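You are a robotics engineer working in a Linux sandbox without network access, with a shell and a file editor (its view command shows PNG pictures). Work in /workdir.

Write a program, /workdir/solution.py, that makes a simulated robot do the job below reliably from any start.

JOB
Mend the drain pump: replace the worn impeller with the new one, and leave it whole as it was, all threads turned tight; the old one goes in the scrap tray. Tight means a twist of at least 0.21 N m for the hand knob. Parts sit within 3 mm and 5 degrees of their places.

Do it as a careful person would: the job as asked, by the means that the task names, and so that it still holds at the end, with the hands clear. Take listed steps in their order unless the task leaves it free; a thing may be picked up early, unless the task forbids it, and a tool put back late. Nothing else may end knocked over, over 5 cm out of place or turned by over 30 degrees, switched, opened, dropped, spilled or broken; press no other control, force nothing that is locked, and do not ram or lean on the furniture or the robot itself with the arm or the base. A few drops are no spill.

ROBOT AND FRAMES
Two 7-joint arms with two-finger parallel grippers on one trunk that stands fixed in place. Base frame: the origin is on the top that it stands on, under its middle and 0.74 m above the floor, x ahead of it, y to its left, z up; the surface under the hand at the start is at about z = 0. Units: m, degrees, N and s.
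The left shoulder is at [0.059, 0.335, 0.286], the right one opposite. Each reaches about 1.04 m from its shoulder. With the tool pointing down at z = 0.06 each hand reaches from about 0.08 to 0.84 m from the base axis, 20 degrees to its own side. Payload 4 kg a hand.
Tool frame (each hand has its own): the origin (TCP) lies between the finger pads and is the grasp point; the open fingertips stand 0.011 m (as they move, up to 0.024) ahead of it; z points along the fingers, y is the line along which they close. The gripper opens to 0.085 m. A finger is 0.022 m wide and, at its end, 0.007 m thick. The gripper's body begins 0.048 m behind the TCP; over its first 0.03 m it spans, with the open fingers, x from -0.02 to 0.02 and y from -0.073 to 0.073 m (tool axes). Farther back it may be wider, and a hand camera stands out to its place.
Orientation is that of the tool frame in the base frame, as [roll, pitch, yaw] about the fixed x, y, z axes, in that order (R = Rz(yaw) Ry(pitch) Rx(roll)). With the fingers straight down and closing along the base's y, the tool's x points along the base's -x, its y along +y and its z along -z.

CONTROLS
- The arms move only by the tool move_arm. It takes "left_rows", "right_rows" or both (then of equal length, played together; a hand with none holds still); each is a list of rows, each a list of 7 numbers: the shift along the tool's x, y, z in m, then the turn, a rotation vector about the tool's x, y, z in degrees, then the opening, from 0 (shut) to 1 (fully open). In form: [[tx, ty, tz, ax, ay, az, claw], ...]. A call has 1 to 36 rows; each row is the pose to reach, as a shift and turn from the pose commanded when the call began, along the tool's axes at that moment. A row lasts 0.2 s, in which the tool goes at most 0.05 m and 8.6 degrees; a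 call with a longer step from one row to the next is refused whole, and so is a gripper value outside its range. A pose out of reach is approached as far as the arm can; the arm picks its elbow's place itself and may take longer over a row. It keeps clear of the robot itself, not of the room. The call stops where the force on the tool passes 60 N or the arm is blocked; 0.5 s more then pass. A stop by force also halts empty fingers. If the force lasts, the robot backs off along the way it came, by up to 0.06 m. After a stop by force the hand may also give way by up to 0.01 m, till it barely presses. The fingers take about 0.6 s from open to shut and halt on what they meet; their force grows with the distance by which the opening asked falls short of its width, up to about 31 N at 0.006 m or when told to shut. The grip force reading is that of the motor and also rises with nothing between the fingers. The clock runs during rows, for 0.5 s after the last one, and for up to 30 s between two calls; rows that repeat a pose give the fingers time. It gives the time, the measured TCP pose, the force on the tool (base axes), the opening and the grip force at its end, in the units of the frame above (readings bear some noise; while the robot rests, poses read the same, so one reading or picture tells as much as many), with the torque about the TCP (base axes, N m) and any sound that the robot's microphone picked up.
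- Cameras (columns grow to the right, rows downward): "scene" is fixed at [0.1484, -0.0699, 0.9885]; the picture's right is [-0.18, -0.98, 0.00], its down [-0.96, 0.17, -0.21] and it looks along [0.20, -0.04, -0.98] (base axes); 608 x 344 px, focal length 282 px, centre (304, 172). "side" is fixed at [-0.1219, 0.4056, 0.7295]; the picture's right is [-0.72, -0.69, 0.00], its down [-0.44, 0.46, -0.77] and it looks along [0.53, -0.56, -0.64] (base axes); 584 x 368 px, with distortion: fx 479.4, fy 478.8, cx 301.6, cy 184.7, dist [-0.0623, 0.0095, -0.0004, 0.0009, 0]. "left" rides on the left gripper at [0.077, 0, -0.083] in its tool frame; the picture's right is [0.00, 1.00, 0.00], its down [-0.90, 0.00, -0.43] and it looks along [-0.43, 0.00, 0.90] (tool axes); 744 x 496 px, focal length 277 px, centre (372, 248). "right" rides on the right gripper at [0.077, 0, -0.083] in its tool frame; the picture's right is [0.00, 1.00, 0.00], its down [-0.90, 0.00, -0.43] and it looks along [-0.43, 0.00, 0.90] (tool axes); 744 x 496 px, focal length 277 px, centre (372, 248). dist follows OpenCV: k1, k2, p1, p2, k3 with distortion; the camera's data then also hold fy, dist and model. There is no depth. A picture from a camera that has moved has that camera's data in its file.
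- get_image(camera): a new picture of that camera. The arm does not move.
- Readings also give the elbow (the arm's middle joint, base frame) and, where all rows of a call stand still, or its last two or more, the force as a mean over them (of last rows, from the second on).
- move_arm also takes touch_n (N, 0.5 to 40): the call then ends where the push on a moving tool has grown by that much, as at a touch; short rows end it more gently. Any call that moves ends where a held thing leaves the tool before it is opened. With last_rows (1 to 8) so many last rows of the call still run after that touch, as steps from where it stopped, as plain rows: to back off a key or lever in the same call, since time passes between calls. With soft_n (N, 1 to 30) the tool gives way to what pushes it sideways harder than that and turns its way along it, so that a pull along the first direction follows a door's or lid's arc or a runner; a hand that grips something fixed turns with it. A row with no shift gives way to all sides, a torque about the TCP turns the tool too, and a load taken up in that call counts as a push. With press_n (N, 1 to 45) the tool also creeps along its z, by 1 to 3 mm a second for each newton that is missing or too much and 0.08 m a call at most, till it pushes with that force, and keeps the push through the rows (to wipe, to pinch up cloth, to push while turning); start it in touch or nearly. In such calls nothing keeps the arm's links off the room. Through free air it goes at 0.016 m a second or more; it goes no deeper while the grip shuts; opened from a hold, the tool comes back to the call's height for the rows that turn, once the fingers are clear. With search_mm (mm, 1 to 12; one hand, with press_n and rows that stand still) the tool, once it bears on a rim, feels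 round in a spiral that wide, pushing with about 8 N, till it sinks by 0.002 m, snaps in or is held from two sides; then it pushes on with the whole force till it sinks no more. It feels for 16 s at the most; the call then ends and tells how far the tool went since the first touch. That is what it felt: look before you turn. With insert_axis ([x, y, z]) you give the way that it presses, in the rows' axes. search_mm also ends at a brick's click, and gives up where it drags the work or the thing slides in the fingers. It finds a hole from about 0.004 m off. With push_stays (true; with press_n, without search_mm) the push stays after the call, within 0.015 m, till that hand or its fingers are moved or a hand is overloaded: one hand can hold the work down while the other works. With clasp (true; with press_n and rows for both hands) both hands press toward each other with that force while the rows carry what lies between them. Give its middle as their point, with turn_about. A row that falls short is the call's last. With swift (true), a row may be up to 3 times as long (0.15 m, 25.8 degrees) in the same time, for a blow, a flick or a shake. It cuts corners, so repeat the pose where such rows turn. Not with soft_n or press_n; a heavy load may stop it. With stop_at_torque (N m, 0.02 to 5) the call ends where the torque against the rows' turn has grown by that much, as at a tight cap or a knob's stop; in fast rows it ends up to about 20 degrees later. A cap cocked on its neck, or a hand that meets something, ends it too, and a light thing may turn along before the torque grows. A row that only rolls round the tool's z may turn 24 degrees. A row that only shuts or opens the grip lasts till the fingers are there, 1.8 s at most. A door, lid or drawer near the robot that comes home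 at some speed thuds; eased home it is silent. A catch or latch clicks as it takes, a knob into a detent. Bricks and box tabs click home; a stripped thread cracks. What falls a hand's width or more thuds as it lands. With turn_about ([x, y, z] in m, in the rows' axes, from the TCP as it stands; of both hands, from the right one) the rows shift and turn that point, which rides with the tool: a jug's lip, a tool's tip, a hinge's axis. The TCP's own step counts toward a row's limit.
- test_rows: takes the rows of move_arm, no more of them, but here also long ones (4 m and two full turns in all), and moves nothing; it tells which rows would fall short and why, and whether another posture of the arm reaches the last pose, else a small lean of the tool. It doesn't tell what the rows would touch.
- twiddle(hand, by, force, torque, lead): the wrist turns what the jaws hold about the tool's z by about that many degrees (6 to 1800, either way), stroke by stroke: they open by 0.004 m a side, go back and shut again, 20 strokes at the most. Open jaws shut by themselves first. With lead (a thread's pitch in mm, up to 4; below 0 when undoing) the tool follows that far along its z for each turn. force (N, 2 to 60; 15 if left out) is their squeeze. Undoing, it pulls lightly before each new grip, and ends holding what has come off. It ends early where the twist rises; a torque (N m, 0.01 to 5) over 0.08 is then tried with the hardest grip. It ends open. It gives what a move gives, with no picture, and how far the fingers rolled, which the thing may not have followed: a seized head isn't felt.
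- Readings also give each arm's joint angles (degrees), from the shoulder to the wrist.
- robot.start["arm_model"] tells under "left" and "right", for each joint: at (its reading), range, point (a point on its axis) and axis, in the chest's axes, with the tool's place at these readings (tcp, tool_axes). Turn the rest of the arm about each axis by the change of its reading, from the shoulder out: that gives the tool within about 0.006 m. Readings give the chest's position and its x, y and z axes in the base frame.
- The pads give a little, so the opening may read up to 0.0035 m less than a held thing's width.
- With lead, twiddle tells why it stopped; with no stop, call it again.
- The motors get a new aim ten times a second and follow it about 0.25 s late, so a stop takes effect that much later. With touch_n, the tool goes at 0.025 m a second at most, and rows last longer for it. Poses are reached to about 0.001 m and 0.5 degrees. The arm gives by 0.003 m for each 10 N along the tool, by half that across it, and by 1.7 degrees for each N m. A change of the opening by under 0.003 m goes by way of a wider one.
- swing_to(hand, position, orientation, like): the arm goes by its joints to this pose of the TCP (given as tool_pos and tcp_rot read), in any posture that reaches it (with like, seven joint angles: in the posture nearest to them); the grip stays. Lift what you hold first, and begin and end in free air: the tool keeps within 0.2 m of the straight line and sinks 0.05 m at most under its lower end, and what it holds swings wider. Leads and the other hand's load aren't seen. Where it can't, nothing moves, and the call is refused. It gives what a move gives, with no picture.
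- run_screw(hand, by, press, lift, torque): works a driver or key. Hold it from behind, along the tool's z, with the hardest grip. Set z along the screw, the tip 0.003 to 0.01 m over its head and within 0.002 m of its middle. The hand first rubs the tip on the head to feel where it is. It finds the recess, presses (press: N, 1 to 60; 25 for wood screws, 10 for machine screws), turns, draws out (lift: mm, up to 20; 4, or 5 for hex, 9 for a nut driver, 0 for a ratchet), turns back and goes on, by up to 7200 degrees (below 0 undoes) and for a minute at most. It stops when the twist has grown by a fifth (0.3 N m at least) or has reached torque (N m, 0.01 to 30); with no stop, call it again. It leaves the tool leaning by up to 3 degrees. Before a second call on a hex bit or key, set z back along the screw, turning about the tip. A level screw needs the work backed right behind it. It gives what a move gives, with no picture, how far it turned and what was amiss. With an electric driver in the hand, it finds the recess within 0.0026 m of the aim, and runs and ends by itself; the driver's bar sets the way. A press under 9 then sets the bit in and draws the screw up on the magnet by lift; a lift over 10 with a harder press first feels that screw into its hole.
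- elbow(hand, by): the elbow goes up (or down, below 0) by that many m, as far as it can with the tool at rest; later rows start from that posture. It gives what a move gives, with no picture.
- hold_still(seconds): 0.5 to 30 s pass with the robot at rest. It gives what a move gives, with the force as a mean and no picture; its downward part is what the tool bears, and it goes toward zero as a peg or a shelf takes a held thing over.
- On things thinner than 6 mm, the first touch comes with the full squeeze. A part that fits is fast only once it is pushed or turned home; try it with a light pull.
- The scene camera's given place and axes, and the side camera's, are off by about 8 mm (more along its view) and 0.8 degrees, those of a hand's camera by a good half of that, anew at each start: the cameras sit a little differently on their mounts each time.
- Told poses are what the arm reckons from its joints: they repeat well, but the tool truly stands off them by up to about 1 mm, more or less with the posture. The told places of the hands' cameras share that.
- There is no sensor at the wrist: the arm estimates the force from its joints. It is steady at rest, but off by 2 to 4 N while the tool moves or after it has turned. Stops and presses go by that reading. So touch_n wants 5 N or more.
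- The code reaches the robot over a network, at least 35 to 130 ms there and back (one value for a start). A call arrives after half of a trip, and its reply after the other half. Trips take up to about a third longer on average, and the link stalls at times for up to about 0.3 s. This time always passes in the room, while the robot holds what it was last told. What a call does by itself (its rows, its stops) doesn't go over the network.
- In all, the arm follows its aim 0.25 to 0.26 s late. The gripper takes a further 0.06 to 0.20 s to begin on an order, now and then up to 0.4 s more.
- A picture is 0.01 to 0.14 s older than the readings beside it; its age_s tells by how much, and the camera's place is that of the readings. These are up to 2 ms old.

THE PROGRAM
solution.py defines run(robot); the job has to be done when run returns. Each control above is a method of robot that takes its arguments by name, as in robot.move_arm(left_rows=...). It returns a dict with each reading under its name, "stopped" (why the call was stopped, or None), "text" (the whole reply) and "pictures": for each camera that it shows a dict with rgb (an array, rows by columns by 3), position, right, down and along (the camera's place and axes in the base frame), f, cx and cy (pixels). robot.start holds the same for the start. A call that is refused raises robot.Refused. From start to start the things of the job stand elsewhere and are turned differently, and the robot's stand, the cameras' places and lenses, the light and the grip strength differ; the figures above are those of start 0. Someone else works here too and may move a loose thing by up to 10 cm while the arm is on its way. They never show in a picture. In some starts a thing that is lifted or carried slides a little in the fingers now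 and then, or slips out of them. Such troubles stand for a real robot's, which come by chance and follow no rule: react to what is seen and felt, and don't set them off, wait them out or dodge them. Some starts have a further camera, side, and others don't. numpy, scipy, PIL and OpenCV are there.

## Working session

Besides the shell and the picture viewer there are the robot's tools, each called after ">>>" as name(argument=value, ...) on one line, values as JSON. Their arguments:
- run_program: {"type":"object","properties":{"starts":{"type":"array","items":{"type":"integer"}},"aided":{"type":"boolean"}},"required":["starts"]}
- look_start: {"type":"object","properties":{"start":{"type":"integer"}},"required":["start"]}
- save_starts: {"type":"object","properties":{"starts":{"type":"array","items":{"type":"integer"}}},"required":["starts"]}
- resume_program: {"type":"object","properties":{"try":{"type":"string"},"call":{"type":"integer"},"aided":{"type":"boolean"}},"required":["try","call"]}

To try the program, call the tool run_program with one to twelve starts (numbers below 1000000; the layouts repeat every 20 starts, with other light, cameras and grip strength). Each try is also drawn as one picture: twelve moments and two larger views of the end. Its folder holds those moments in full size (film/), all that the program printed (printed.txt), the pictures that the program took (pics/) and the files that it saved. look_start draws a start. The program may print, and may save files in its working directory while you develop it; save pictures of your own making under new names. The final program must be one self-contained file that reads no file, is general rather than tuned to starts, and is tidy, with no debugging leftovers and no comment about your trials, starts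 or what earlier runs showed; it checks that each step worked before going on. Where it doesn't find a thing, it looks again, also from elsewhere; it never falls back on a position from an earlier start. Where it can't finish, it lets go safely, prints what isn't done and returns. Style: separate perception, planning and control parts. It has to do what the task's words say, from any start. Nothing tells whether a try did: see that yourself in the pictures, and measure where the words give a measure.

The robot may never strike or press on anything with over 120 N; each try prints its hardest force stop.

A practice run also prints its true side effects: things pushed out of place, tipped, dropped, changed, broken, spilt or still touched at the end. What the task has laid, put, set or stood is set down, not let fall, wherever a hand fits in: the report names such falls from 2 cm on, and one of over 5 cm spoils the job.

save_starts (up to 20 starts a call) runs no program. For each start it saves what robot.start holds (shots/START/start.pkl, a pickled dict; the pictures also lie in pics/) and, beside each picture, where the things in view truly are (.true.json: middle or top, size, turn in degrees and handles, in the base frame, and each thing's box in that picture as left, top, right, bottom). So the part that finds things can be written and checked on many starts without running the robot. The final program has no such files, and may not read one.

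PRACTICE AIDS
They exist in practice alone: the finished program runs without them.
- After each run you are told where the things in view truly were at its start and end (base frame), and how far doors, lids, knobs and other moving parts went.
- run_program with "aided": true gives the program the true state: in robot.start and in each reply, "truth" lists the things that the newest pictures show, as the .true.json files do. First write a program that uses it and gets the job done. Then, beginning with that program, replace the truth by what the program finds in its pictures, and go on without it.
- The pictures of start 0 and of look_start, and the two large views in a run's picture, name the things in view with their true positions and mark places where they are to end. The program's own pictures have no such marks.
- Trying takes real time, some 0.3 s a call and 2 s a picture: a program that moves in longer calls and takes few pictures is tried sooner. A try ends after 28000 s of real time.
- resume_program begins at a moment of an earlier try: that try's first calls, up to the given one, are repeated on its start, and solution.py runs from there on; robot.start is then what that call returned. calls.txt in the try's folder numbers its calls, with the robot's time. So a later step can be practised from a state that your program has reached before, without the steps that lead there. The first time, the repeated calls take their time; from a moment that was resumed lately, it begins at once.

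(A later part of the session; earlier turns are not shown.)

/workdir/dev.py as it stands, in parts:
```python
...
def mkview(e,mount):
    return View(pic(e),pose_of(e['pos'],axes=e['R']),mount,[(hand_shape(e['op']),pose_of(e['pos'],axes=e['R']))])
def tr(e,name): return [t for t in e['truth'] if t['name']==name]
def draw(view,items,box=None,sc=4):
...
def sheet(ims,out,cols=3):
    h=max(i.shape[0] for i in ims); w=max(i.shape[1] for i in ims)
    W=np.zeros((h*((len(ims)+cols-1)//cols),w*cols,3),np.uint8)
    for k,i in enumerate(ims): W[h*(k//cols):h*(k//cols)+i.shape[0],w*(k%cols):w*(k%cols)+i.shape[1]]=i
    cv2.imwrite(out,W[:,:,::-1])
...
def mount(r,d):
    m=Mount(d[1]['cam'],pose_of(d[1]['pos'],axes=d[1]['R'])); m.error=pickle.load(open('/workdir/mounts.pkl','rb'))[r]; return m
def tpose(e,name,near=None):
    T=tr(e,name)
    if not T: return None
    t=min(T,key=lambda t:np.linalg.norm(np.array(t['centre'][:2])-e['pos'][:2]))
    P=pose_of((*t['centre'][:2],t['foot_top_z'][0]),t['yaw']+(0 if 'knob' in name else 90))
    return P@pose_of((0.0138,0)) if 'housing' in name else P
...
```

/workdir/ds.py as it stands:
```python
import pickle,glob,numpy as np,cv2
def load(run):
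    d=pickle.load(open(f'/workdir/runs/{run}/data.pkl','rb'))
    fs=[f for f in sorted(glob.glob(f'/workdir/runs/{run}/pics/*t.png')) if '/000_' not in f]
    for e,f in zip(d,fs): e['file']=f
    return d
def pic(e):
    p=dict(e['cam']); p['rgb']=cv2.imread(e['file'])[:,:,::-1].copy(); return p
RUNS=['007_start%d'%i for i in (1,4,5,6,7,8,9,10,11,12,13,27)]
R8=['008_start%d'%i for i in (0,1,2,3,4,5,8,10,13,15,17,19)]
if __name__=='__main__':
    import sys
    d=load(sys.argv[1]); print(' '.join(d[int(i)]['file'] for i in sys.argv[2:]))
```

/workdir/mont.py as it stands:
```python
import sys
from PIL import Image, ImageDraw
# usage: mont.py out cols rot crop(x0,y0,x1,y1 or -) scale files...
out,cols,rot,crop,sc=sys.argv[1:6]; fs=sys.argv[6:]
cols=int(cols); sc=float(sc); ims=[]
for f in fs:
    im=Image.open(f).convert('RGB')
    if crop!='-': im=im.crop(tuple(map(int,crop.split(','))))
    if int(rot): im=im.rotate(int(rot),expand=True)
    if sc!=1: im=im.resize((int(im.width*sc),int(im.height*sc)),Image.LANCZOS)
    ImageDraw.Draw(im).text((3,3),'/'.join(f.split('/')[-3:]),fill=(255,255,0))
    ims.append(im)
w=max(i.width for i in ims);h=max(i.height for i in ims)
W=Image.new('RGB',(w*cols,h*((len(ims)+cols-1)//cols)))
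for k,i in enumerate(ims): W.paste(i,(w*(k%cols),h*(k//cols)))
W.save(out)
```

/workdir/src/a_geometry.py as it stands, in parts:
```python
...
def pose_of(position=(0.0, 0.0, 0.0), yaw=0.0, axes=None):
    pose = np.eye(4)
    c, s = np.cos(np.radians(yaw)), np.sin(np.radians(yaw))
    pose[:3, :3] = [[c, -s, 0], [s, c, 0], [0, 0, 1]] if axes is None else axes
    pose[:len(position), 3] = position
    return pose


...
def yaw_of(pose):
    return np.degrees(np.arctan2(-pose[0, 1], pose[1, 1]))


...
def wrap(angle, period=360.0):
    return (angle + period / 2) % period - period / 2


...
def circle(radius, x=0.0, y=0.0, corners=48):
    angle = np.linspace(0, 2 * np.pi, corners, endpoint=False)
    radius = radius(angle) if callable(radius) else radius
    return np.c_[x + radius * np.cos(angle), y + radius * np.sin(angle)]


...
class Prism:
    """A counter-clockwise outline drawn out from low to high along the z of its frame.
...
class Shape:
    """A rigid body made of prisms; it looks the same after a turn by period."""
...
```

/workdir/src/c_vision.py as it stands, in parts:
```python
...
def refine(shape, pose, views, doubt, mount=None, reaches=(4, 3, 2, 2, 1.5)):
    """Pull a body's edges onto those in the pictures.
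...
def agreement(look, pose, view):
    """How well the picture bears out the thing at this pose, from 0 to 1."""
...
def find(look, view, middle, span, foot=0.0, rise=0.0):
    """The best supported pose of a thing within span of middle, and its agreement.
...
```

View /workdir/start0/pics/000_side.png

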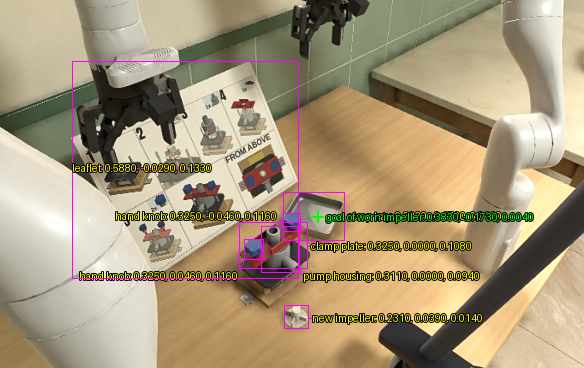

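```bash
cd /workdir && python mont.py v/m1.png 2 0 - 1 $(python ds.py 008_start0 0 1 2 3 4 5) && ls runs | tail -30 && ls runs/008_start0 && cat runs/007_start1/log.txt | cut -c1-330 | head -80
```

```text
006_start20
006_start21
006_start22
006_start23
006_start24
006_start27
007_start1
007_start10
007_start11
007_start12
007_start13
007_start27
007_start4
007_start5
007_start6
007_start7
007_start8
007_start9
008_start0
008_start1
008_start10
008_start13
008_start15
008_start17
008_start19
008_start2
008_start3
008_start4
008_start5
008_start8
calls.txt
data.pkl
film
film.png
log.txt
pics
printed.txt
reach.pkl
solution.py
[array([0.29, 0.22, 0.  ]), array([0.36, 0.22, 0.  ]), array([0.17, 0.17, 0.  ]), array([ 0.28, -0.05,  0.  ])]
park t 2.4 [0.3297, 0.5504, 0.3803] e [-0.3  0.4  0.3] [180.0, -0.3, -119.9] F [0.4, 4.7, -1.2] M [-0.5, 0.11, 0.14] op 0.0853 0.0 q [-69   7 -34  87   4  88 155] []
calib t 20.9 [0.3246, 0.1006, 0.18] e [-0.4  0.6  0. ] [-179.8, 0.1, -90.1] F [-2.5, 1.8, -1.2] M [-0.02, -0.52, -0.14] op 0.0853 0.1 q [  87   39   49   87  -30   68 -123] []
pull t 121.5 [0.3254, 0.1463, 0.1526] e [0.4 0.3 0.2] [179.9, -0.2, 89.8] F [-1.2, 2.4, -2.0] M [-0.3, -0.42, -0.12] op 0.0299 38.7 q [61 39  1 79  0 62 29] []
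  T lifted knob 123.3 hand knob rel [  0.3   0.2 -25.8] yaw -53.0 tilt 3 op 0.0299
  T carried knob 126.6 hand knob rel [ -0.1   0.  -26.1] yaw -53.0 tilt 3 op 0.0299
set t 128.7 [0.2898, 0.2207, 0.0394] e [-0.2  0.7  0. ] [179.9, -0.1, 89.8] F [0.4, -1.1, 1.4] M [0.02, 0.11, -0.08] op 0.0299 38.7 q [68 54  1 72 -1 54 23] ["stopped in row 8 (right hand): the force on the tool changed by as much as was asked; the commanded pose now lies on the row's line, as far along as the tool got"]
  T parked knob 130.6 hand knob rel [  0.5  -0.5 -66.3] yaw -53.0 tilt 0 op 0.0449
pull t 234.7 [0.3248, 0.0545, 0.1519] e [-0.2  0.5 -0.5] [179.8, -0.2, 89.8] F [0.5, -0.4, 0.8] M [0.07, 0.18, -0.02] op 0.0299 38.5 q [52 31 -5 96  3 53 32] []
  T lifted knob 236.4 hand knob rel [  0.1  -0.6 -26.4] yaw -53.0 tilt 4 op 0.0299
  T carried knob 241.1 hand knob rel [  0.   -0.2 -26.8] yaw -53.0 tilt 4 op 0.0299
set t 243.7 [0.3603, 0.2206, 0.0394] e [0.3 0.6 0. ] [179.9, -0.2, 89.7] F [0.3, 0.2, 0.8] M [-0.15, 0.29, -0.02] op 0.0299 39.2 q [60 58 -4 63  4 59 26] ["stopped in row 9 (right hand): the force on the tool changed by as much as was asked; the commanded pose now lies on the row's line, as far along as the tool got"]
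  T parked knob 245.7 hand knob rel [  0.7  -0.1 -65.9] yaw -53.0 tilt 0 op 0.0449
  T over plate 251.5 clamp plate rel [  0.   -0.3 -56.9] yaw -90.0 tilt 0 op 0.0581
grip plate t 254.6 [0.3255, 0.0997, 0.125] e [ 0.5 -0.3 -1. ] [-180.0, 0.0, 89.8] F [-0.6, -0.9, 1.3] M [0.07, -0.11, 0.2] op 0.0439 38.6 q [55 37 -5 90  4 54 28] []
  T gripped plate 254.6 clamp plate rel [ -0.5   0.3 -17. ] yaw -90.0 tilt 0 op 0.0439
  T lifted plate 257.0 clamp plate rel [  0.2   0.1 -17.5] yaw -90.0 tilt 0 op 0.0439
  T carried plate 260.9 clamp plate rel [ -0.2  -0.4 -16.9] yaw -90.0 tilt 0 op 0.0439
set t 263.3 [0.17, 0.1708, 0.0253] e [-0.   0.8  0. ] [-180.0, 0.0, 89.8] F [0.4, -0.5, 1.7] M [-0.4, 0.03, 0.04] op 0.0439 38.5 q [74 47 -6 92  6 41  7] ["stopped in row 9 (right hand): the force on the tool changed by as much as was asked; the commanded pose now lies on the row's line, as far along as the tool got"]
  T parked plate 265.2 clamp plate rel [  0.2   0.6 -57.7] yaw -90.0 tilt 0 op 0.0581
  T over housing 272.6 pump housing rel [-13.9  -0.1 -73.6] yaw -90.0 tilt 0 op 0.0401
grip housing t 275.1 [0.3249, 0.1002, 0.1282] e [-0.1  0.2  0.2] [-179.9, -0.1, 180.0] F [0.4, -1.3, 0.5] M [-0.03, 0.25, 0.15] op 0.0241 39.0 q [ 41  40 -28  88  21  57 104] []
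  T gripped housing 275.1 pump housing rel [-13.9  -0.2 -34.2] yaw -90.0 tilt 0 op 0.0241
  T lifted housing 277.9 pump housing rel [-13.7  -0.1 -34. ] yaw -90.0 tilt 0 op 0.0241
  T carried housing 281.2 pump housing rel [-14.5  -0.2 -34.2] yaw -90.0 tilt 0 op 0.0241
set t 283.5 [0.2804, -0.0496, 0.0702] e [0.4 0.4 0. ] [-179.9, -0.1, 180.0] F [-0.9, 1.3, -0.6] M [-0.27, -0.21, 0.28] op 0.0241 39.1 q [ 33  32 -25 121  25  32 104] ["stopped in row 8 (right hand): the force on the tool changed by as much as was asked; the commanded pose now lies on the row's line, as far along as the tool got"
  T parked housing 285.4 pump housing rel [-13.9   0.9 -74.2] yaw -90.0 tilt 0 op 0.0496
  T over worn 291.2 worn impeller rel [  0.1  -0.1 -68.1] yaw -90.0 tilt 0 op 0.0296
grip worn t 293.6 [0.3251, 0.1003, 0.106] e [0.1 0.3 0. ] [-179.9, 0.1, 89.8] F [-3.2, 4.4, -0.9] M [-0.38, -0.81, -0.06] op 0.015 39.1 q [ 52  39 -10  90   8  51  25] []
  T gripped worn 293.6 worn impeller rel [ -0.1  -0.3 -28. ] yaw -90.0 tilt 0 op 0.015
  T lifted worn 296.0 worn impeller rel [ -0.3   0.  -28.1] yaw -90.0 tilt 0 op 0.015
  T carried worn 301.6 worn impeller rel [  0.4  -0.6 -28.5] yaw -90.0 tilt 0 op 0.015
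set t 303.9 [0.395, -0.1892, 0.046] e [0.  0.8 0. ] [-179.9, 0.1, 89.8] F [0.3, 0.4, -0.6] M [-0.12, -0.08, -0.02] op 0.015 38.6 q [ 19  33  -5 121   6  26  61] ["stopped in row 9 (right hand): the force on the tool changed by as much as was asked; the commanded pose now lies on the row's line, as far along as the tool got"]
  T parked worn 306.6 worn impeller rel [ -0.1   1.  -67.4] yaw -90.0 tilt 0 op 0.0405
found {'name': 'new impeller', 'centre': [0.157, -0.036, 0.014], 'size': [0.042, 0.042, 0.028], 'yaw': 21.0, 'tilt': 0, 'foot_top_z': [0.0, 0.028]} moved 0.0
  T over new 313.2 new impeller rel [  0.3   0.  -67.5] yaw 21.0 tilt 0 op 0.0303
grip new t 315.6 [0.1565, -0.036, 0.0426] e [-0.5  0.   0.6] [-180.0, 0.0, -159.2] F [2.6, -2.7, 1.5] M [0.14, 0.41, 0.1] op 0.015 38.7 q [ 52  33 -26 131  37  23  92] []
  T gripped new 315.6 new impeller rel [  0.5   1.  -28.6] yaw 21.0 tilt 1 op 0.015
  T lifted new 316.8 new impeller rel [  0.2   0.2 -29. ] yaw 21.0 tilt 1 op 0.015
  T carried new 323.4 new impeller rel [  0.4  -0.1 -28.1] yaw -90.0 tilt 1 op 0.015
fit new t 327.2 [0.3249, 0.0999, 0.1066] e [-0.1 -0.1  0. ] [179.8, 0.1, 90.2] F [-0.5, 2.1, 0.0] M [-0.26, -0.04, 0.19] op 0.015 38.5 q [ 51  39 -12  90  10  51  24] ["stopped in row 14 (right hand): the force on the tool changed by as much as was asked; the commanded pose now lies on the row's line, as far along as the tool go
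  T in new 327.2 new impeller rel [  0.1   0.1 -28.6] yaw -90.0 tilt 1 op 0.015
pressed t 328.3 [0.3251, 0.1001, 0.1065] e [0.1 0.1 3.9] [-180.0, 0.1, 90.3] F [-1.3, 0.5, 6.9] M [-0.46, 0.15, 0.22] op 0.015 38.9 q [ 51  39 -12  90  10  51  24] []
  T seated new 331.3 new impeller rel [ -0.1   0.  -67.7] yaw -90.0 tilt 0 op 0.0303
found {'name': 'pump housing', 'centre': [0.299, -0.056, 0.036], 'size': [0.058, 0.085, 0.072], 'yaw': -89.0, 'tilt': 0, 'foot_top_z': [0.0, 0.072]} moved 0.03329969989104992
found {'name': 'pump housing', 'centre': [0.34, -0.063, 0.036], 'size': [0.058, 0.085, 0.072], 'yaw': -88.0, 'tilt': 0, 'foot_top_z': [0.0, 0.072]} moved 0.04154720496068819
found {'name': 'pump housing', 'centre': [0.34, -0.063, 0.036], 'size': [0.058, 0.085, 0.072], 'yaw': -88.0, 'tilt': 0, 'foot_top_z': [0.0, 0.072]} moved 0.0
  T over housing 345.9 pump housing rel [-13.5  -0.3 -73.8] yaw -88.0 tilt 0 op 0.0408
grip housing t 348.4 [0.3539, -0.0615, 0.0696] e [ 0.1  1.  -0.4] [180.0, -0.1, -178.0] F [2.2, -1.2, 1.8] M [0.1, 0.63, 0.22] op 0.0241 38.7 q [ 22  36 -29 113  28  37 113] []
  T gripped housing 348.4 pump housing rel [-13.9  -0.5 -33.6] yaw -87.0 tilt 0 op 0.0241
  T lifted housing 349.6 pump housing rel [-13.9  -0.8 -34. ] yaw -87.0 tilt 0 op 0.0241
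  T carried housing 354.8 pump housing rel [-14.   -0.1 -33.6] yaw -89.0 tilt 0 op 0.0241
fit housing t 359.8 [0.3252, 0.1, 0.1277] e [0.2 0.  2.7] [-180.0, 0.1, 180.0] F [1.2, -0.5, 3.4] M [0.05, 0.35, 0.11] op 0.0241 38.5 q [ 39  41 -32  89  25  57 102] []
  T in housing 359.8 pump housing rel [-14.2   0.  -33.7] yaw -89.0 tilt 0 op 0.0241
pressed t 360.8 [0.3253, 0.1002, 0.1276] e [0.3 0.2 3.9] [-179.9, 0.1, 180.0] F [0.9, -1.2, 5.9] M [-0.1, 0.36, 0.09] op 0.0241 38.7 q [ 39  41 -32  89  25  57 102] []
  T seated housing 364.8 pump housing rel [-14.3   0.  -74.9] yaw -89.0 tilt 0 op 0.0394
found {'name': 'clamp plate', 'centre': [0.17, 0.171, 0.008], 'size': [0.128, 0.044, 0.016], 'yaw': -90.0, 'tilt': 0, 'foot_top_z': [0.0, 0.016]} moved 0.000999999999999529
  T over plate 371.4 clamp plate rel [ -0.4  -0.1 -58.3] yaw -90.0 tilt 0 op 0.0585
grip plate t 374.5 [0.1703, 0.1711, 0.0268] e [0.3 0.1 0.8] [-179.9, 0.1, 90.0] F [0.1, 2.1, -1.4] M [-0.39, -0.07, 0.07] op 0.0439 38.5 q [ 71  48 -10  92  11  42   4] []
  T gripped plate 374.5 clamp plate rel [ -0.3  -0.1 -18.8] yaw -90.0 tilt 0 op 0.0439
  T lifted plate 375.7 clamp plate rel [  0.    0.1 -18.8] yaw -90.0 tilt 0 op 0.0439
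  T carried plate 382.6 clamp plate rel [ -0.1  -0.2 -18.8] yaw -90.0 tilt 0 op 0.0439
fit plate t 387.5 [0.3251, 0.0999, 0.1269] e [ 0.1 -0.1  0. ] [-179.9, 0.1, 90.0] F [-0.2, 0.4, -0.5] M [-0.12, 0.01, 0.11] op 0.0439 38.9 q [ 52  38 -11  89   8  54  25] ["stopped in row 20 (right hand): the force on the tool changed by as much as was asked; the commanded pose now lies on the row's line, as far along as the too
  T in plate 387.5 clamp plate rel [ -0.1   0.1 -18.9] yaw -90.0 tilt 0 op 0.0439
pressed t 388.5 [0.3251, 0.0999, 0.1269] e [ 0.1 -0.1  4. ] [-179.9, 0.1, 90.0] F [-1.2, -1.7, 6.7] M [-0.23, 0.11, 0.15] op 0.0439 39.1 q [ 52  38 -11  89   8  54  25] []
  T seated plate 391.5 clamp plate rel [  0.   -0.3 -58.1] yaw -90.0 tilt 0 op 0.0581
found {'name': 'hand knob', 'centre': [0.29, 0.22, 0.013], 'size': [0.032, 0.03, 0.025], 'yaw': -53.0, 'tilt': 0, 'foot_top_z': [0.0, 0.025]} moved 5.530259263078839e-16
  T over knob 396.1 hand knob rel [ -0.1   0.2 -66.8] yaw -53.0 tilt 0 op 0.0449
grip knob t 399.0 [0.2901, 0.2203, 0.0399] e [0.1 0.3 0.4] [180.0, 0.0, 91.0] F [0.2, 0.2, 0.4] M [-0.06, -0.01, 0.05] op 0.0299 38.3 q [ 62  55 -11  71  11  55  17] []
  T gripped knob 399.0 hand knob rel [ -0.1   0.7 -26.9] yaw -53.0 tilt 0 op 0.0299
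  T lifted knob 400.2 hand knob rel [  0.    0.8 -27.7] yaw -53.0 tilt 0 op 0.0299
  T carried knob 406.6 hand knob rel [  0.1  -0.2 -27.3] yaw 53.0 tilt 0 op 0.0299
fit knob t 408.8 [0.3255, 0.146, 0.1497] e [ 0.5 -0.   0. ] [180.0, 0.0, -162.2] F [1.2, 1.7, 1.9] M [-0.27, 0.3, 0.0] op 0.0299 38.9 q [ 42  45 -36  78  27  66 117] ["stopped in row 8 (right hand): the force on the tool changed by as much as was asked; the commanded pose now lies on the row's line, as far along as the tool got"
  T in knob 408.8 hand knob rel [ -0.5   0.  -27.7] yaw 53.0 tilt 0 op 0.0299
pull t 415.7 [0.325, 0.1461, 0.149] e [ 0.   0.1 -2.9] [-180.0, 0.1, -90.2] F [-0.2, 5.4, -7.3] M [-0.27, -0.38, -0.27] op 0.0299 38.6 q [  80   43   35   80  -26   65 -132] []
  T caught 415.7 hand knob rel [  0.   -0.1 -27. ] yaw 125.0 tilt 0 op 0.0299
lag [0.0, -0.1, 0.1, 0.1, -0.1, -0.1, 0.1, 0.1, -0.1, 0.1, -0.1, 0.0, 0.1, 0.0, -0.1, 0.2, 0.0, 0.0, -0.1, 0.2, 0.0, -0.2, 0.2, 0.1, 0.1] over 128
tight t 526.9 [0.3247, 0.1458, 0.1439] e [-0.3 -0.2 -0.2] [179.9, 0.1, -73.9] F [0.1, 4.4, -0.9] M [-0.3, -0.33, -0.04] op 0.0299 38.6 q [  78   42   32   80  -24   64 -117] []
open t 528.5 [0.3247, 0.1457, 0.144] e [-0.3 -0.3 -0.1] [179.9, 0.1, -73.9] F [-0.5, 3.8, 0.0] M [-0.51, -0.49, -0.16] op 0.0388 0.0 q [  78   42   32   80  -24   64 -117] []
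  T tight 529.9 hand knob rel [  0.1   0.5 -64.5] yaw -74.0 tilt 0 op 0.0388
```

View /workdir/v/m1.png

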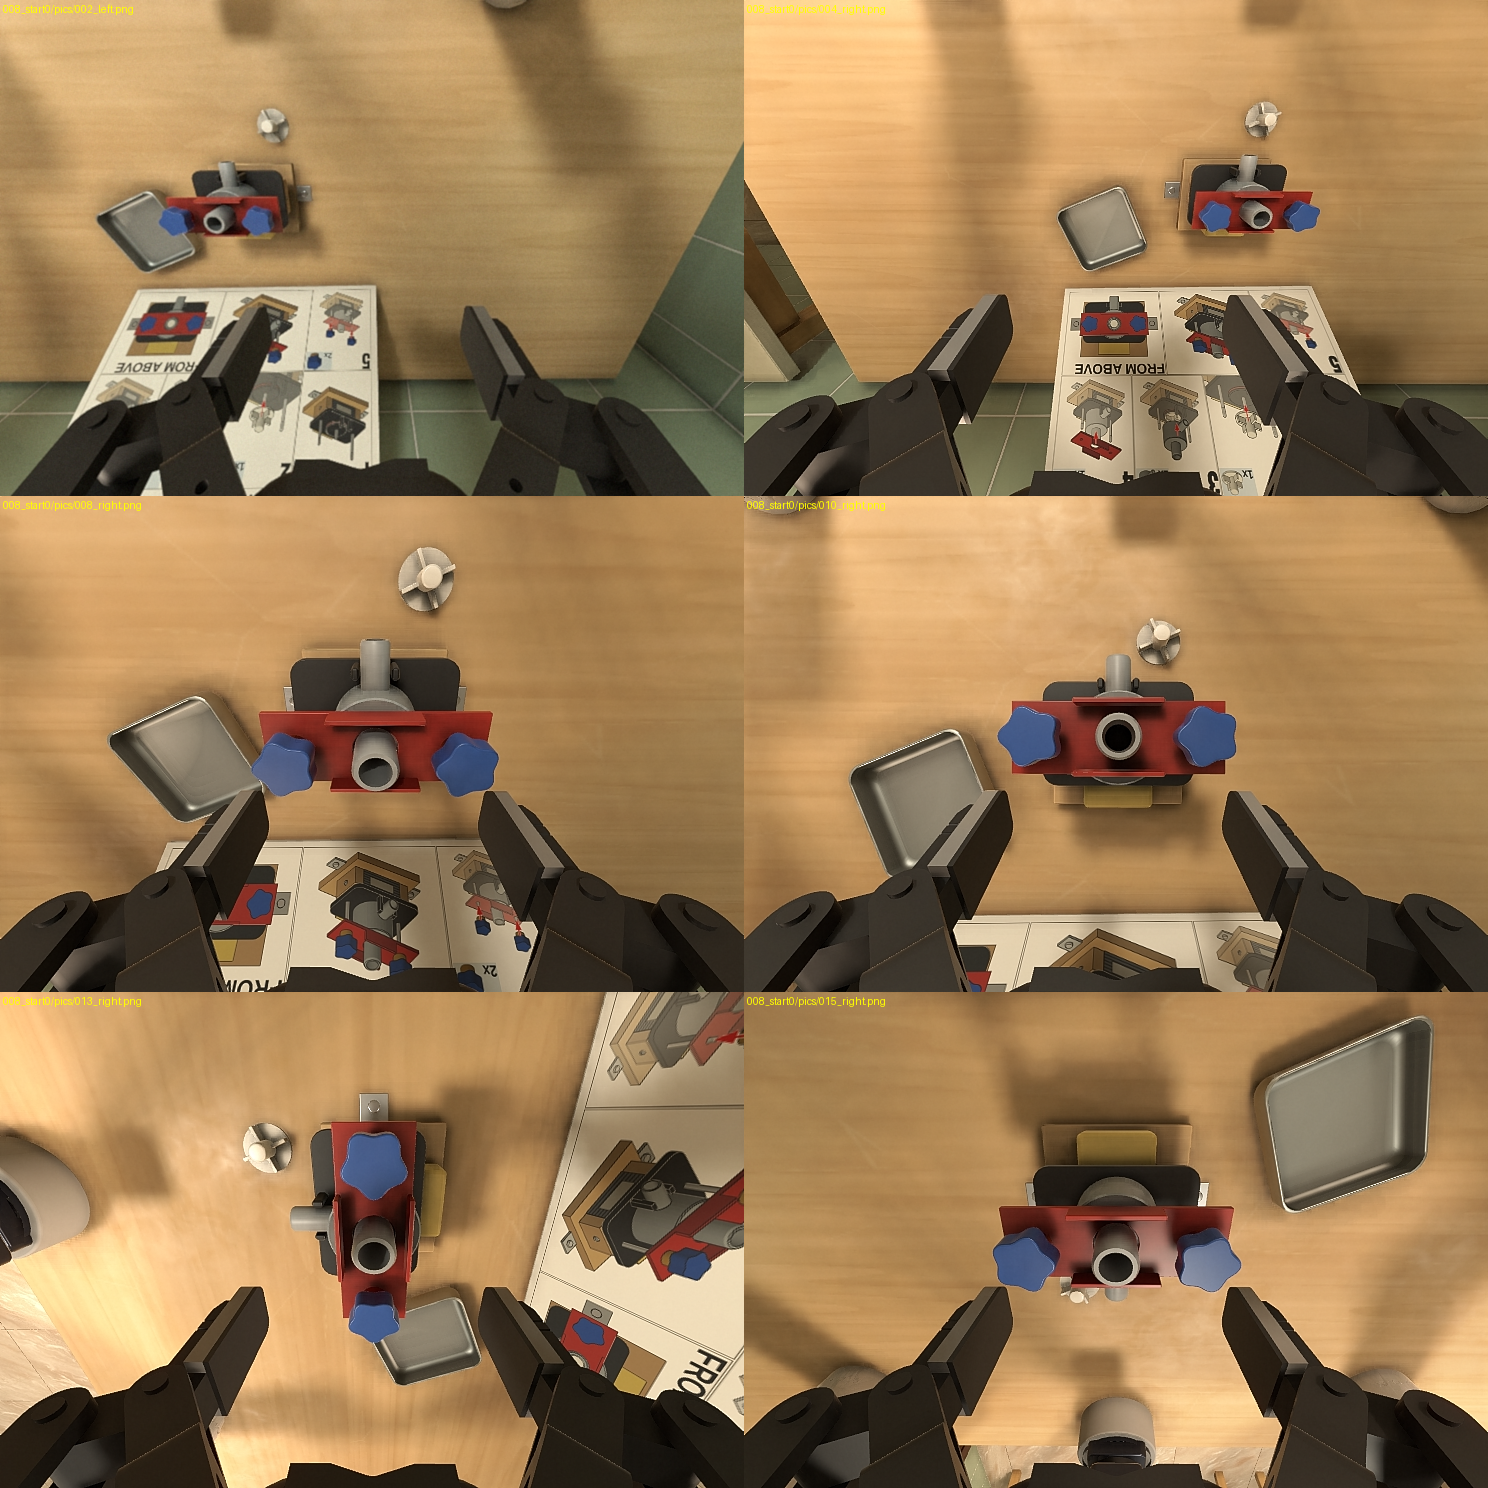

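```bash
cd /workdir && cat > t10.py <<'EOF'
from dev import *
import time
NAME={'new':'new impeller','worn':'worn impeller','housing':'pump housing','plate':'clamp plate','knob':'hand knob'}
def err(P,T,per): return 'none' if P is None else '(%.1f,%.1f,%.1f,%.0f)'%(*((P[:3,3]-T[:3,3])*1000),wrap(yaw_of(P)-yaw_of(T),per))
for r in RUNS[int(sys.argv[1])::2]:
    d=load(r); m=mount(r,d)
    pump=pose_of(tr(d[2],'clamp plate')[0]['centre'][:2]); o=r+'\n'
    for i,e in enumerate(d):
        w=e['tag'].split()
        if w[0] not in ('find','parked'): continue
        k=NAME[w[1]]; L=LOOKS[k]; T=tpose(e,k)
        if T is None: o+='   %d %s not in truth\n'%(i,e['tag']); continue
        v=mkview(e,m); v.screens.append((PUMP_BASE,pump))
        t=time.time(); P,a=find(L,v,e['pos'][:2],0.03 if k=='hand knob' else 0.12,foot=T[2,3] if k=='worn impeller' else 0); o+='   %d %s %s %.2f'%(i,e['tag'],err(P,T,L.shape.period),a)
        v.screens.append((Shape([Prism(circle(L.radius+.01,corners=12),0,L.shape.corners[:,2].max())]),T))
        P,a=find(L,v,e['pos'][:2],0.15); o+=' false %.2f %s |'%(a,'' if P is None else np.round(P[:2,3]-pump[:2,3],2))
    print(o,flush=True)
EOF
(python t10.py 0 > v/o0.txt & python t10.py 1 > v/o1.txt; wait); cat v/o0.txt v/o1.txt | tr '|' '\n' | grep -v start | awk '{k=$2" "$3; a[k]=a[k]" "$4" "$5"/"$7} END{for(k in a) print k":"a[k]}' | sort
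```

```text
 :  /  /  /  /  /  /  /  /  /  /  /  /
find housing: (-17.2,3.2,0.0,-0) 0.70/0.31 (0.3,-0.4,0.0,0) 0.74/0.22 (0.3,-0.5,0.0,0) 0.75/0.14 (0.2,-0.3,0.0,-0) 0.79/0.23 (-0.2,-0.4,0.0,-0) 0.72/0.30 (0.5,0.3,0.0,-1) 0.74/0.14 (1.1,-0.0,0.0,-0) 0.80/0.31 (0.2,0.4,0.0,-0) 0.81/0.03 (1.0,0.6,0.0,0) 0.77/0.03 (0.5,-0.1,0.0,3) 0.72/0.24 (0.5,-0.0,0.0,-0) 0.75/0.29 (-0.8,-0.5,0.0,1) 0.71/0.23 (-0.1,-0.1,0.0,0) 0.83/0.14 (0.2,0.4,0.0,0) 0.80/0.03 (-0.2,-0.2,0.0,-0) 0.74/0.34
find knob: (0.2,0.1,0.0,-0) 0.85/0.84 (-0.3,-0.5,0.0,0) 0.84/0.29 (0.9,-0.7,0.0,0) 0.84/0.00 (0.1,-0.4,0.0,0) 0.88/0.00 (-0.9,0.5,0.0,0) 0.88/0.00 (-0.6,-0.2,0.0,0) 0.90/0.00 (-0.7,0.6,0.0,-0) 0.84/0.00 (0.5,0.4,0.0,-1) 0.82/0.00 (-0.1,0.2,0.0,-0) 0.87/0.82 (0.5,0.7,0.0,0) 0.85/0.00 (-0.6,0.4,0.0,-0) 0.86/0.90 (-0.4,0.1,0.0,0) 0.87/0.00 (0.1,-0.4,0.0,0) 0.85/0.71 (0.3,-0.0,0.0,0) 0.83/0.00 (-0.2,0.4,0.0,1) 0.84/0.89 (-0.0,-0.4,0.0,0) 0.81/0.00 (-0.1,-0.9,0.0,1) 0.86/0.86 (0.3,-0.4,0.0,0) 0.85/0.24 (-0.0,0.5,0.0,1) 0.86/0.90 (-0.1,0.4,0.0,0) 0.89/0.04 (0.8,-0.1,0.0,-1) 0.86/0.01 (0.3,0.5,0.0,0) 0.87/0.63 (0.4,0.7,0.0,-1) 0.91/0.00 (0.0,-0.2,0.0,-0) 0.84/0.00
find new: (0.1,-0.5,0.0,-0) 0.71/0.18 (0.4,-0.4,0.0,0) 0.81/0.34 (-0.9,0.8,0.0,1) 0.75/0.15 (0.4,0.7,0.0,2) 0.70/0.20 (-0.6,0.6,0.0,1) 0.73/0.15 (0.3,0.1,0.0,0) 0.76/0.24 (0.7,0.4,0.0,0) 0.74/0.17 (0.3,-0.6,0.0,-0) 0.77/0.14 (-0.1,-0.7,0.0,1) 0.73/0.25 (-1.1,-0.2,0.0,6) 0.59/0.11 (-0.2,-0.5,0.0,0) 0.72/0.08 (-1.0,-0.5,0.0,-3) 0.62/0.16
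find plate: (0.4,-0.6,0.0,-0) 0.78/0.00 (0.2,-0.9,0.0,0) 0.79/0.00 (-0.8,0.0,0.0,0) 0.85/0.00 (-0.1,-0.3,0.0,-0) 0.77/0.00 (0.4,-0.1,0.0,-0) 0.79/0.00 (-0.6,-0.0,0.0,-0) 0.80/0.00 (0.6,0.0,0.0,1) 0.80/0.00 (-0.5,0.6,0.0,0) 0.79/0.00 (-0.7,-0.2,0.0,0) 0.82/0.00 (0.2,0.3,0.0,-0) 0.80/0.00 (-0.3,-0.5,0.0,-0) 0.80/0.00 (0.4,-0.3,0.0,-0) 0.84/0.00
parked housing: (0.3,-0.7,0.0,0) 0.73/0.22 (0.3,-0.4,0.0,-0) 0.73/0.18 (-0.4,-0.4,0.0,-0) 0.75/0.29 (-0.6,-0.5,0.0,-1) 0.72/0.27 (0.8,0.3,0.0,-0) 0.74/0.29 (0.1,0.3,0.0,-0) 0.80/0.06 (0.6,0.2,0.0,1) 0.78/0.13 (-0.1,-0.6,0.0,-0) 0.74/0.21 (-1.0,-0.3,0.0,1) 0.68/0.21 (0.3,-0.1,0.0,0) 0.83/0.18 (-0.1,0.2,0.0,0) 0.78/0.37 (-0.1,0.0,0.0,-0) 0.71/0.31
parked knob: (0.1,-0.0,0.0,-0) 0.85/0.00 (-0.3,-0.4,0.0,0) 0.83/0.81 (0.8,-0.2,0.0,-0) 0.85/0.00 (0.3,-0.5,0.0,0) 0.89/0.00 (-0.7,0.3,0.0,0) 0.89/0.41 (-0.7,-0.1,0.0,0) 0.89/0.00 (-0.4,0.3,0.0,0) 0.84/0.00 (0.2,0.3,0.0,-1) 0.82/0.00 (-0.4,-0.0,0.0,0) 0.86/0.00 (0.1,0.7,0.0,0) 0.86/0.85 (-0.3,0.3,0.0,-0) 0.85/0.00 (-0.3,0.0,0.0,0) 0.86/0.75 (0.3,-0.4,0.0,0) 0.83/0.00 (0.3,0.5,0.0,-0) 0.81/0.76 (0.0,-0.1,0.0,1) 0.86/0.00 (-0.1,-0.3,0.0,0) 0.84/0.00 (-0.3,-0.7,0.0,1) 0.86/0.00 (0.1,-0.8,0.0,1) 0.86/0.84 (0.0,-0.1,0.0,1) 0.88/0.00 (0.1,0.4,0.0,0) 0.89/0.00 (0.0,-0.6,0.0,0) 0.86/0.00 (0.5,0.1,0.0,0) 0.89/0.60 (0.0,0.2,0.0,-1) 0.92/0.47 (0.0,-0.4,0.0,-0) 0.87/0.00
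parked plate: (0.1,0.8,0.0,-0) 0.78/0.00 (0.2,-1.0,0.0,0) 0.78/0.00 (-0.7,0.9,0.0,0) 0.80/0.00 (-0.3,0.5,0.0,-0) 0.79/0.00 (0.4,-0.2,0.0,-0) 0.81/0.00 (-0.7,0.3,0.0,-0) 0.81/0.00 (0.4,-0.3,0.0,1) 0.81/0.00 (-0.5,0.3,0.0,0) 0.77/0.00 (-0.8,-0.0,0.0,0) 0.80/0.00 (0.1,-0.0,0.0,-0) 0.80/0.00 (-0.4,0.1,0.0,-0) 0.84/0.00 (0.1,-0.5,0.0,-0) 0.84/0.00
parked worn: (-0.3,-0.4,0.0,-1) 0.62/0.13 (0.1,-0.1,0.0,0) 0.68/0.12 (-0.1,0.2,0.0,1) 0.73/0.10 (0.6,0.8,0.0,0) 0.65/0.10 (0.3,-0.1,0.0,-0) 0.72/0.11 (0.1,0.1,0.0,0) 0.70/0.09 (-0.1,-0.3,0.0,0) 0.73/0.12 (-0.1,-0.1,0.0,-0) 0.68/0.17 (-0.8,-0.9,0.0,0) 0.69/0.09 (-0.3,0.4,0.0,6) 0.53/0.09 (-0.5,-0.6,0.0,1) 0.71/0.11 (-0.1,0.2,0.0,-0) 0.67/0.13
```

```bash
cd /workdir && cat > t11.py <<'EOF'
from dev import *
import time,collections
NAME={'new':'new impeller','worn':'worn impeller','housing':'pump housing','plate':'clamp plate','knob':'hand knob'}
GZ={'new':.042,'worn':.042,'housing':.070,'plate':.026,'knob':.0395}
def err(P,T,per): return 'none' if P is None else '(%.1f,%.1f,%.1f,%.0f)'%(*((P[:3,3]-T[:3,3])*1000),wrap(yaw_of(P)-yaw_of(T),per))
out=collections.defaultdict(list); ims=[]
for r in RUNS:
    d=load(r); m=mount(r,d)
    for i,e in enumerate(d):
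        w=e['tag'].split()
        if w[0] not in ('carried',): continue
        k=NAME[w[1]]; L=LOOKS[k]; T=tpose(e,k)
        if T is None: continue
        v=mkview(e,m)
        G=pose_of(e['pos']-[0,0,GZ[w[1]]],yaw_of(T)+3)
        P=refine(L.shape,G,[v],(.001,.001,.003,0,0,10),reaches=(8,6,4,3,2,2,1.5))
        out[k].append(err(G,T,360)+'>'+err(P,T,360)+' %.2f t%d'%(agreement(L,P,v),tr(e,k)[0]['tilt']))
        if r==sys.argv[1]: ims.append(draw(v,[(L.shape,P)],box=(222,150,522,400),sc=2))
for k in out: print(k,'\n  '+' | '.join(out[k]))
sheet(ims,'v/m1.png',3)
EOF
python t11.py 007_start12
```

```text
hand knob 
  (0.1,0.0,0.6,3)>(0.3,0.0,0.9,-0) 0.87 t3 | (0.0,0.2,0.3,3)>(0.2,-0.1,0.7,0) 0.87 t0 | (-0.1,0.2,-0.2,3)>(-0.1,0.2,-1.1,0) 0.84 t0 | (0.0,-0.2,0.5,3)>(0.2,-0.1,0.3,-0) 0.81 t0 | (0.6,-1.1,-0.3,3)>(1.0,-1.1,-1.6,0) 0.87 t0 | (0.2,0.1,0.2,3)>(0.6,-0.9,-0.8,-0) 0.87 t0 | (0.2,-0.2,-0.2,3)>(0.6,0.2,-1.0,-0) 0.87 t0 | (0.2,-0.1,0.7,3)>(0.2,0.2,-0.1,1) 0.88 t0 | (-0.3,-0.5,1.2,3)>(-0.3,-1.0,0.4,1) 0.93 t1 | (0.1,0.6,-0.1,3)>(0.2,-0.1,-0.5,1) 0.94 t0 | (1.7,0.5,-5.7,3)>(1.3,0.3,-0.4,1) 0.88 t1 | (4.6,1.2,2.5,3)>(4.3,1.9,1.6,7) 0.12 t0 | (0.3,0.3,3.4,3)>(0.2,0.1,1.0,0) 0.89 t3 | (-0.2,-1.0,2.5,3)>(-0.4,-1.1,-0.1,0) 0.91 t0 | (0.1,0.4,1.4,3)>(0.2,0.3,-0.5,-0) 0.84 t0 | (0.3,0.2,4.4,3)>(0.5,0.1,-0.4,0) 0.89 t0 | (-0.4,0.4,1.6,3)>(-0.7,-0.6,0.3,2) 0.93 t4 | (-0.9,-0.3,2.0,3)>(-1.1,-1.2,0.3,1) 0.90 t0 | (-0.1,0.3,0.5,3)>(-0.2,0.3,-0.4,0) 0.90 t0 | (-0.6,0.8,-0.1,3)>(-0.6,0.7,-0.5,0) 0.87 t0 | (-0.3,-0.8,0.1,3)>(-0.4,-1.0,0.2,1) 0.88 t2 | (-0.6,-1.0,1.2,3)>(-0.6,-1.1,0.5,1) 0.88 t0 | (-0.9,-1.1,-0.2,3)>(-0.3,-0.8,0.0,0) 0.87 t0 | (-0.9,-0.6,0.8,3)>(-1.1,-0.8,1.6,1) 0.82 t0 | (-0.1,1.7,2.4,3)>(-0.1,-0.1,1.1,-0) 0.87 t4 | (0.1,-0.1,2.2,3)>(-0.0,-1.6,0.9,1) 0.85 t0 | (0.7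,0.9,0.0,3)>(0.4,0.8,-0.5,-1) 0.83 t0 | (0.1,0.5,0.3,3)>(-0.2,0.3,0.3,0) 0.84 t0 | (-0.5,-0.2,-1.2,3)>(-0.5,-0.6,-1.2,0) 0.91 t0 | (-0.4,0.1,-0.4,3)>(-0.3,-0.3,-0.3,0) 0.91 t0 | (0.0,-0.5,-0.8,3)>(0.3,-0.5,-0.8,0) 0.86 t0 | (0.6,0.0,-0.1,3)>(-0.0,-0.2,-0.2,-0) 0.88 t0 | (-0.2,0.6,0.9,3)>(-0.0,0.4,1.1,0) 0.88 t3 | (-0.3,0.2,0.1,3)>(-0.1,-0.5,-0.8,0) 0.89 t0 | (0.2,-0.1,3.6,3)>(0.5,0.3,-0.6,-0) 0.90 t0 | (6.1,2.5,-7.3,3)>(3.1,1.5,-3.5,0) 0.78 t0 | (0.0,0.4,0.5,3)>(0.1,0.0,0.2,1) 0.87 t2 | (0.3,0.5,0.2,3)>(0.4,-0.1,-0.3,-1) 0.93 t0 | (-0.1,-0.1,2.5,3)>(-0.2,0.1,-0.2,-1) 0.88 t0 | (2.8,0.5,-2.1,3)>(0.8,-0.2,-0.6,0) 0.91 t0 | (-0.7,0.4,0.6,3)>(-0.8,-0.3,-0.4,0) 0.91 t1 | (0.1,0.7,-0.3,3)>(0.0,-0.2,-0.9,0) 0.90 t0 | (0.3,0.6,0.0,3)>(0.5,0.7,-0.4,-0) 0.88 t0 | (-0.6,0.0,0.2,3)>(-0.3,0.1,-0.2,1) 0.87 t0 | (0.6,0.3,1.0,3)>(0.5,-0.9,0.3,0) 0.92 t4 | (-0.1,1.1,-0.3,3)>(-0.2,-0.4,-0.2,0) 0.91 t0 | (0.9,0.8,0.0,3)>(0.8,0.8,-1.3,0) 0.87 t0 | (1.1,0.3,0.0,3)>(0.7,0.3,-0.7,-0) 0.89 t0
clamp plate 
  (0.2,0.4,-0.1,3)>(0.4,0.9,1.1,-0) 0.81 t0 | (0.1,0.2,0.8,3)>(-0.1,0.6,0.8,1) 0.52 t0 | (0.2,0.0,-0.1,3)>(0.4,0.1,-0.0,1) 0.81 t0 | (0.2,0.6,-0.2,3)>(0.1,0.5,0.4,0) 0.83 t0 | (0.1,-0.2,2.5,3)>(0.1,0.3,0.3,0) 0.78 t0 | (-23.5,-21.6,2.1,3)>(-23.1,-21.4,2.0,2) 0.02 t0 | (-0.3,0.8,-0.2,3)>(-0.4,0.9,0.5,0) 0.77 t0 | (20.6,-3.9,1.8,3)>(20.3,-3.9,0.2,4) 0.03 t0 | (-0.6,-0.2,0.6,3)>(-0.6,0.7,0.1,0) 0.82 t0 | (-0.3,-0.3,-0.6,3)>(-0.5,-0.0,0.0,1) 0.79 t0 | (-0.8,-0.2,0.5,3)>(-0.7,-0.1,1.1,0) 0.79 t0 | (-0.8,-0.8,-0.4,3)>(-0.8,0.0,0.4,1) 0.80 t0 | (-0.2,-0.4,0.3,3)>(0.0,0.9,0.8,0) 0.76 t0 | (0.4,0.4,-0.1,3)>(-0.0,1.2,0.7,0) 0.83 t0 | (0.1,-0.7,-0.6,3)>(0.1,-0.8,-0.5,-0) 0.85 t0 | (0.0,-0.4,0.8,3)>(0.1,0.5,0.8,2) 0.41 t0 | (-0.5,0.6,-0.1,3)>(-0.4,1.1,0.4,-0) 0.82 t0 | (-0.6,0.1,0.1,3)>(-0.7,0.4,0.7,0) 0.74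 t0 | (0.2,0.2,3.6,3)>(0.4,-0.1,-0.0,0) 0.80 t0 | (-0.3,0.4,0.0,3)>(-0.4,0.3,0.6,-0) 0.80 t0 | (-0.5,-0.4,-0.5,3)>(-0.4,-0.2,0.0,0) 0.78 t0 | (0.2,-0.2,0.0,3)>(0.0,-0.0,0.3,0) 0.73 t0 | (-0.3,0.0,0.7,3)>(-0.3,0.4,0.3,-0) 0.83 t0 | (-0.2,-0.1,0.2,3)>(0.3,0.5,0.5,3) 0.41 t0
pump housing 
  (0.7,0.2,0.2,3)>(1.1,0.1,-0.4,0) 0.66 t0 | (0.2,-0.1,-0.4,3)>(-0.3,0.1,0.7,-0) 0.80 t0 | (0.4,0.2,0.3,3)>(0.7,0.3,0.1,1) 0.66 t0 | (-0.5,-0.3,0.2,3)>(-0.4,-0.3,1.2,0) 0.82 t0 | (1.2,-0.1,0.1,3)>(0.4,-0.2,0.1,0) 0.70 t0 | (-41.9,125.7,97.9,3)>(-42.0,125.0,97.7,2) -0.02 t0 | (0.9,-0.2,0.2,3)>(0.2,-0.4,0.7,-0) 0.67 t0 | (89.4,-165.9,98.6,3)>(89.5,-165.9,98.9,0) -0.00 t0 | (-0.2,-0.3,-0.8,3)>(0.9,-0.7,-1.5,-1) 0.67 t1 | (-0.7,0.9,0.1,3)>(-0.9,1.0,0.3,1) 0.81 t0 | (0.4,-0.4,0.5,3)>(-0.2,-0.5,-0.1,0) 0.64 t0 | (-0.1,-0.6,-0.1,3)>(-1.4,-0.6,1.0,0) 0.81 t0 | (0.1,0.1,0.3,3)>(0.0,0.0,0.8,-1) 0.64 t0 | (0.4,0.4,-0.5,3)>(-0.1,0.3,1.2,-1) 0.79 t0 | (-0.2,0.3,-0.3,3)>(-0.1,0.4,-0.3,0) 0.74 t0 | (0.4,0.1,0.1,3)>(0.2,-0.1,0.2,0) 0.82 t0 | (0.3,0.3,0.2,3)>(0.2,0.2,-0.1,-0) 0.74 t0 | (-0.2,0.7,-0.4,3)>(0.2,0.8,-0.1,-0) 0.81 t0 | (0.9,0.6,0.9,3)>(0.4,0.6,0.4,0) 0.70 t0 | (0.2,0.1,0.6,3)>(0.0,0.3,0.6,0) 0.80 t0 | (0.8,0.2,-0.9,3)>(0.3,0.3,-0.4,-0) 0.71 t0 | (1.2,0.3,0.3,3)>(0.5,0.3,0.6,-0) 0.80 t0 | (0.5,0.7,-0.0,3)>(0.5,0.6,0.0,1) 0.61 t0 | (0.7,-0.1,-0.4,3)>(0.1,-0.1,-0.1,0) 0.80 t0
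worn impeller 
  (-0.4,0.6,0.5,3)>(-0.3,0.4,0.3,-0) 0.69 t0 | (-0.4,0.0,0.8,3)>(-0.1,-0.2,0.2,1) 0.63 t0 | (0.4,-0.9,3.4,3)>(-0.3,-0.5,1.0,-1) 0.81 t2 | (-0.3,0.1,-0.3,3)>(-0.5,-0.0,-0.3,0) 0.71 t0 | (0.1,-0.2,-0.2,3)>(0.1,0.5,-0.4,0) 0.72 t0 | (-1.2,-0.8,0.5,3)>(-1.2,-0.8,-0.5,0) 0.72 t0 | (0.1,-0.2,-0.2,3)>(-0.1,0.8,-0.5,0) 0.58 t0 | (-0.4,0.1,0.3,3)>(-0.4,0.1,0.3,-0) 0.79 t0 | (0.0,0.3,-0.3,3)>(0.0,0.6,0.1,-1) 0.77 t0 | (-0.6,-0.3,0.0,3)>(-0.4,-0.3,0.3,0) 0.72 t0 | (0.5,0.0,0.5,3)>(0.2,0.5,-0.1,-0) 0.71 t1 | (0.0,-0.4,0.0,3)>(-0.1,0.4,-0.6,-1) 0.68 t0
new impeller 
  (-0.4,0.1,1.1,3)>(-0.0,0.6,2.5,1) 0.63 t1 | (0.1,-1.0,-0.1,3)>(0.2,0.1,1.2,1) 0.60 t0 | (10.4,-140.9,88.8,3)>(10.1,-140.6,87.9,5) 0.04 t0 | (-0.1,-0.3,-0.3,3)>(-0.2,1.4,1.0,-1) 0.62 t1 | (-0.7,0.1,-0.1,3)>(-0.7,0.0,0.3,-1) 0.65 t0 | (0.0,-0.3,0.2,3)>(0.1,0.4,1.4,-0) 0.70 t0 | (-65.6,119.3,88.8,3)>(-65.7,119.3,88.8,3) 0.03 t0 | (0.2,-0.4,0.4,3)>(0.5,0.3,0.5,1) 0.65 t1 | (0.1,0.9,1.1,3)>(0.1,1.1,1.3,3) 0.60 t1 | (-0.2,-0.7,0.3,3)>(0.1,0.7,0.9,0) 0.67 t1 | (0.0,1.0,-0.1,3)>(0.1,1.3,0.8,0) 0.63 t0 | (0.0,-0.5,0.0,3)>(-0.1,0.1,0.6,-1) 0.67 t1
```

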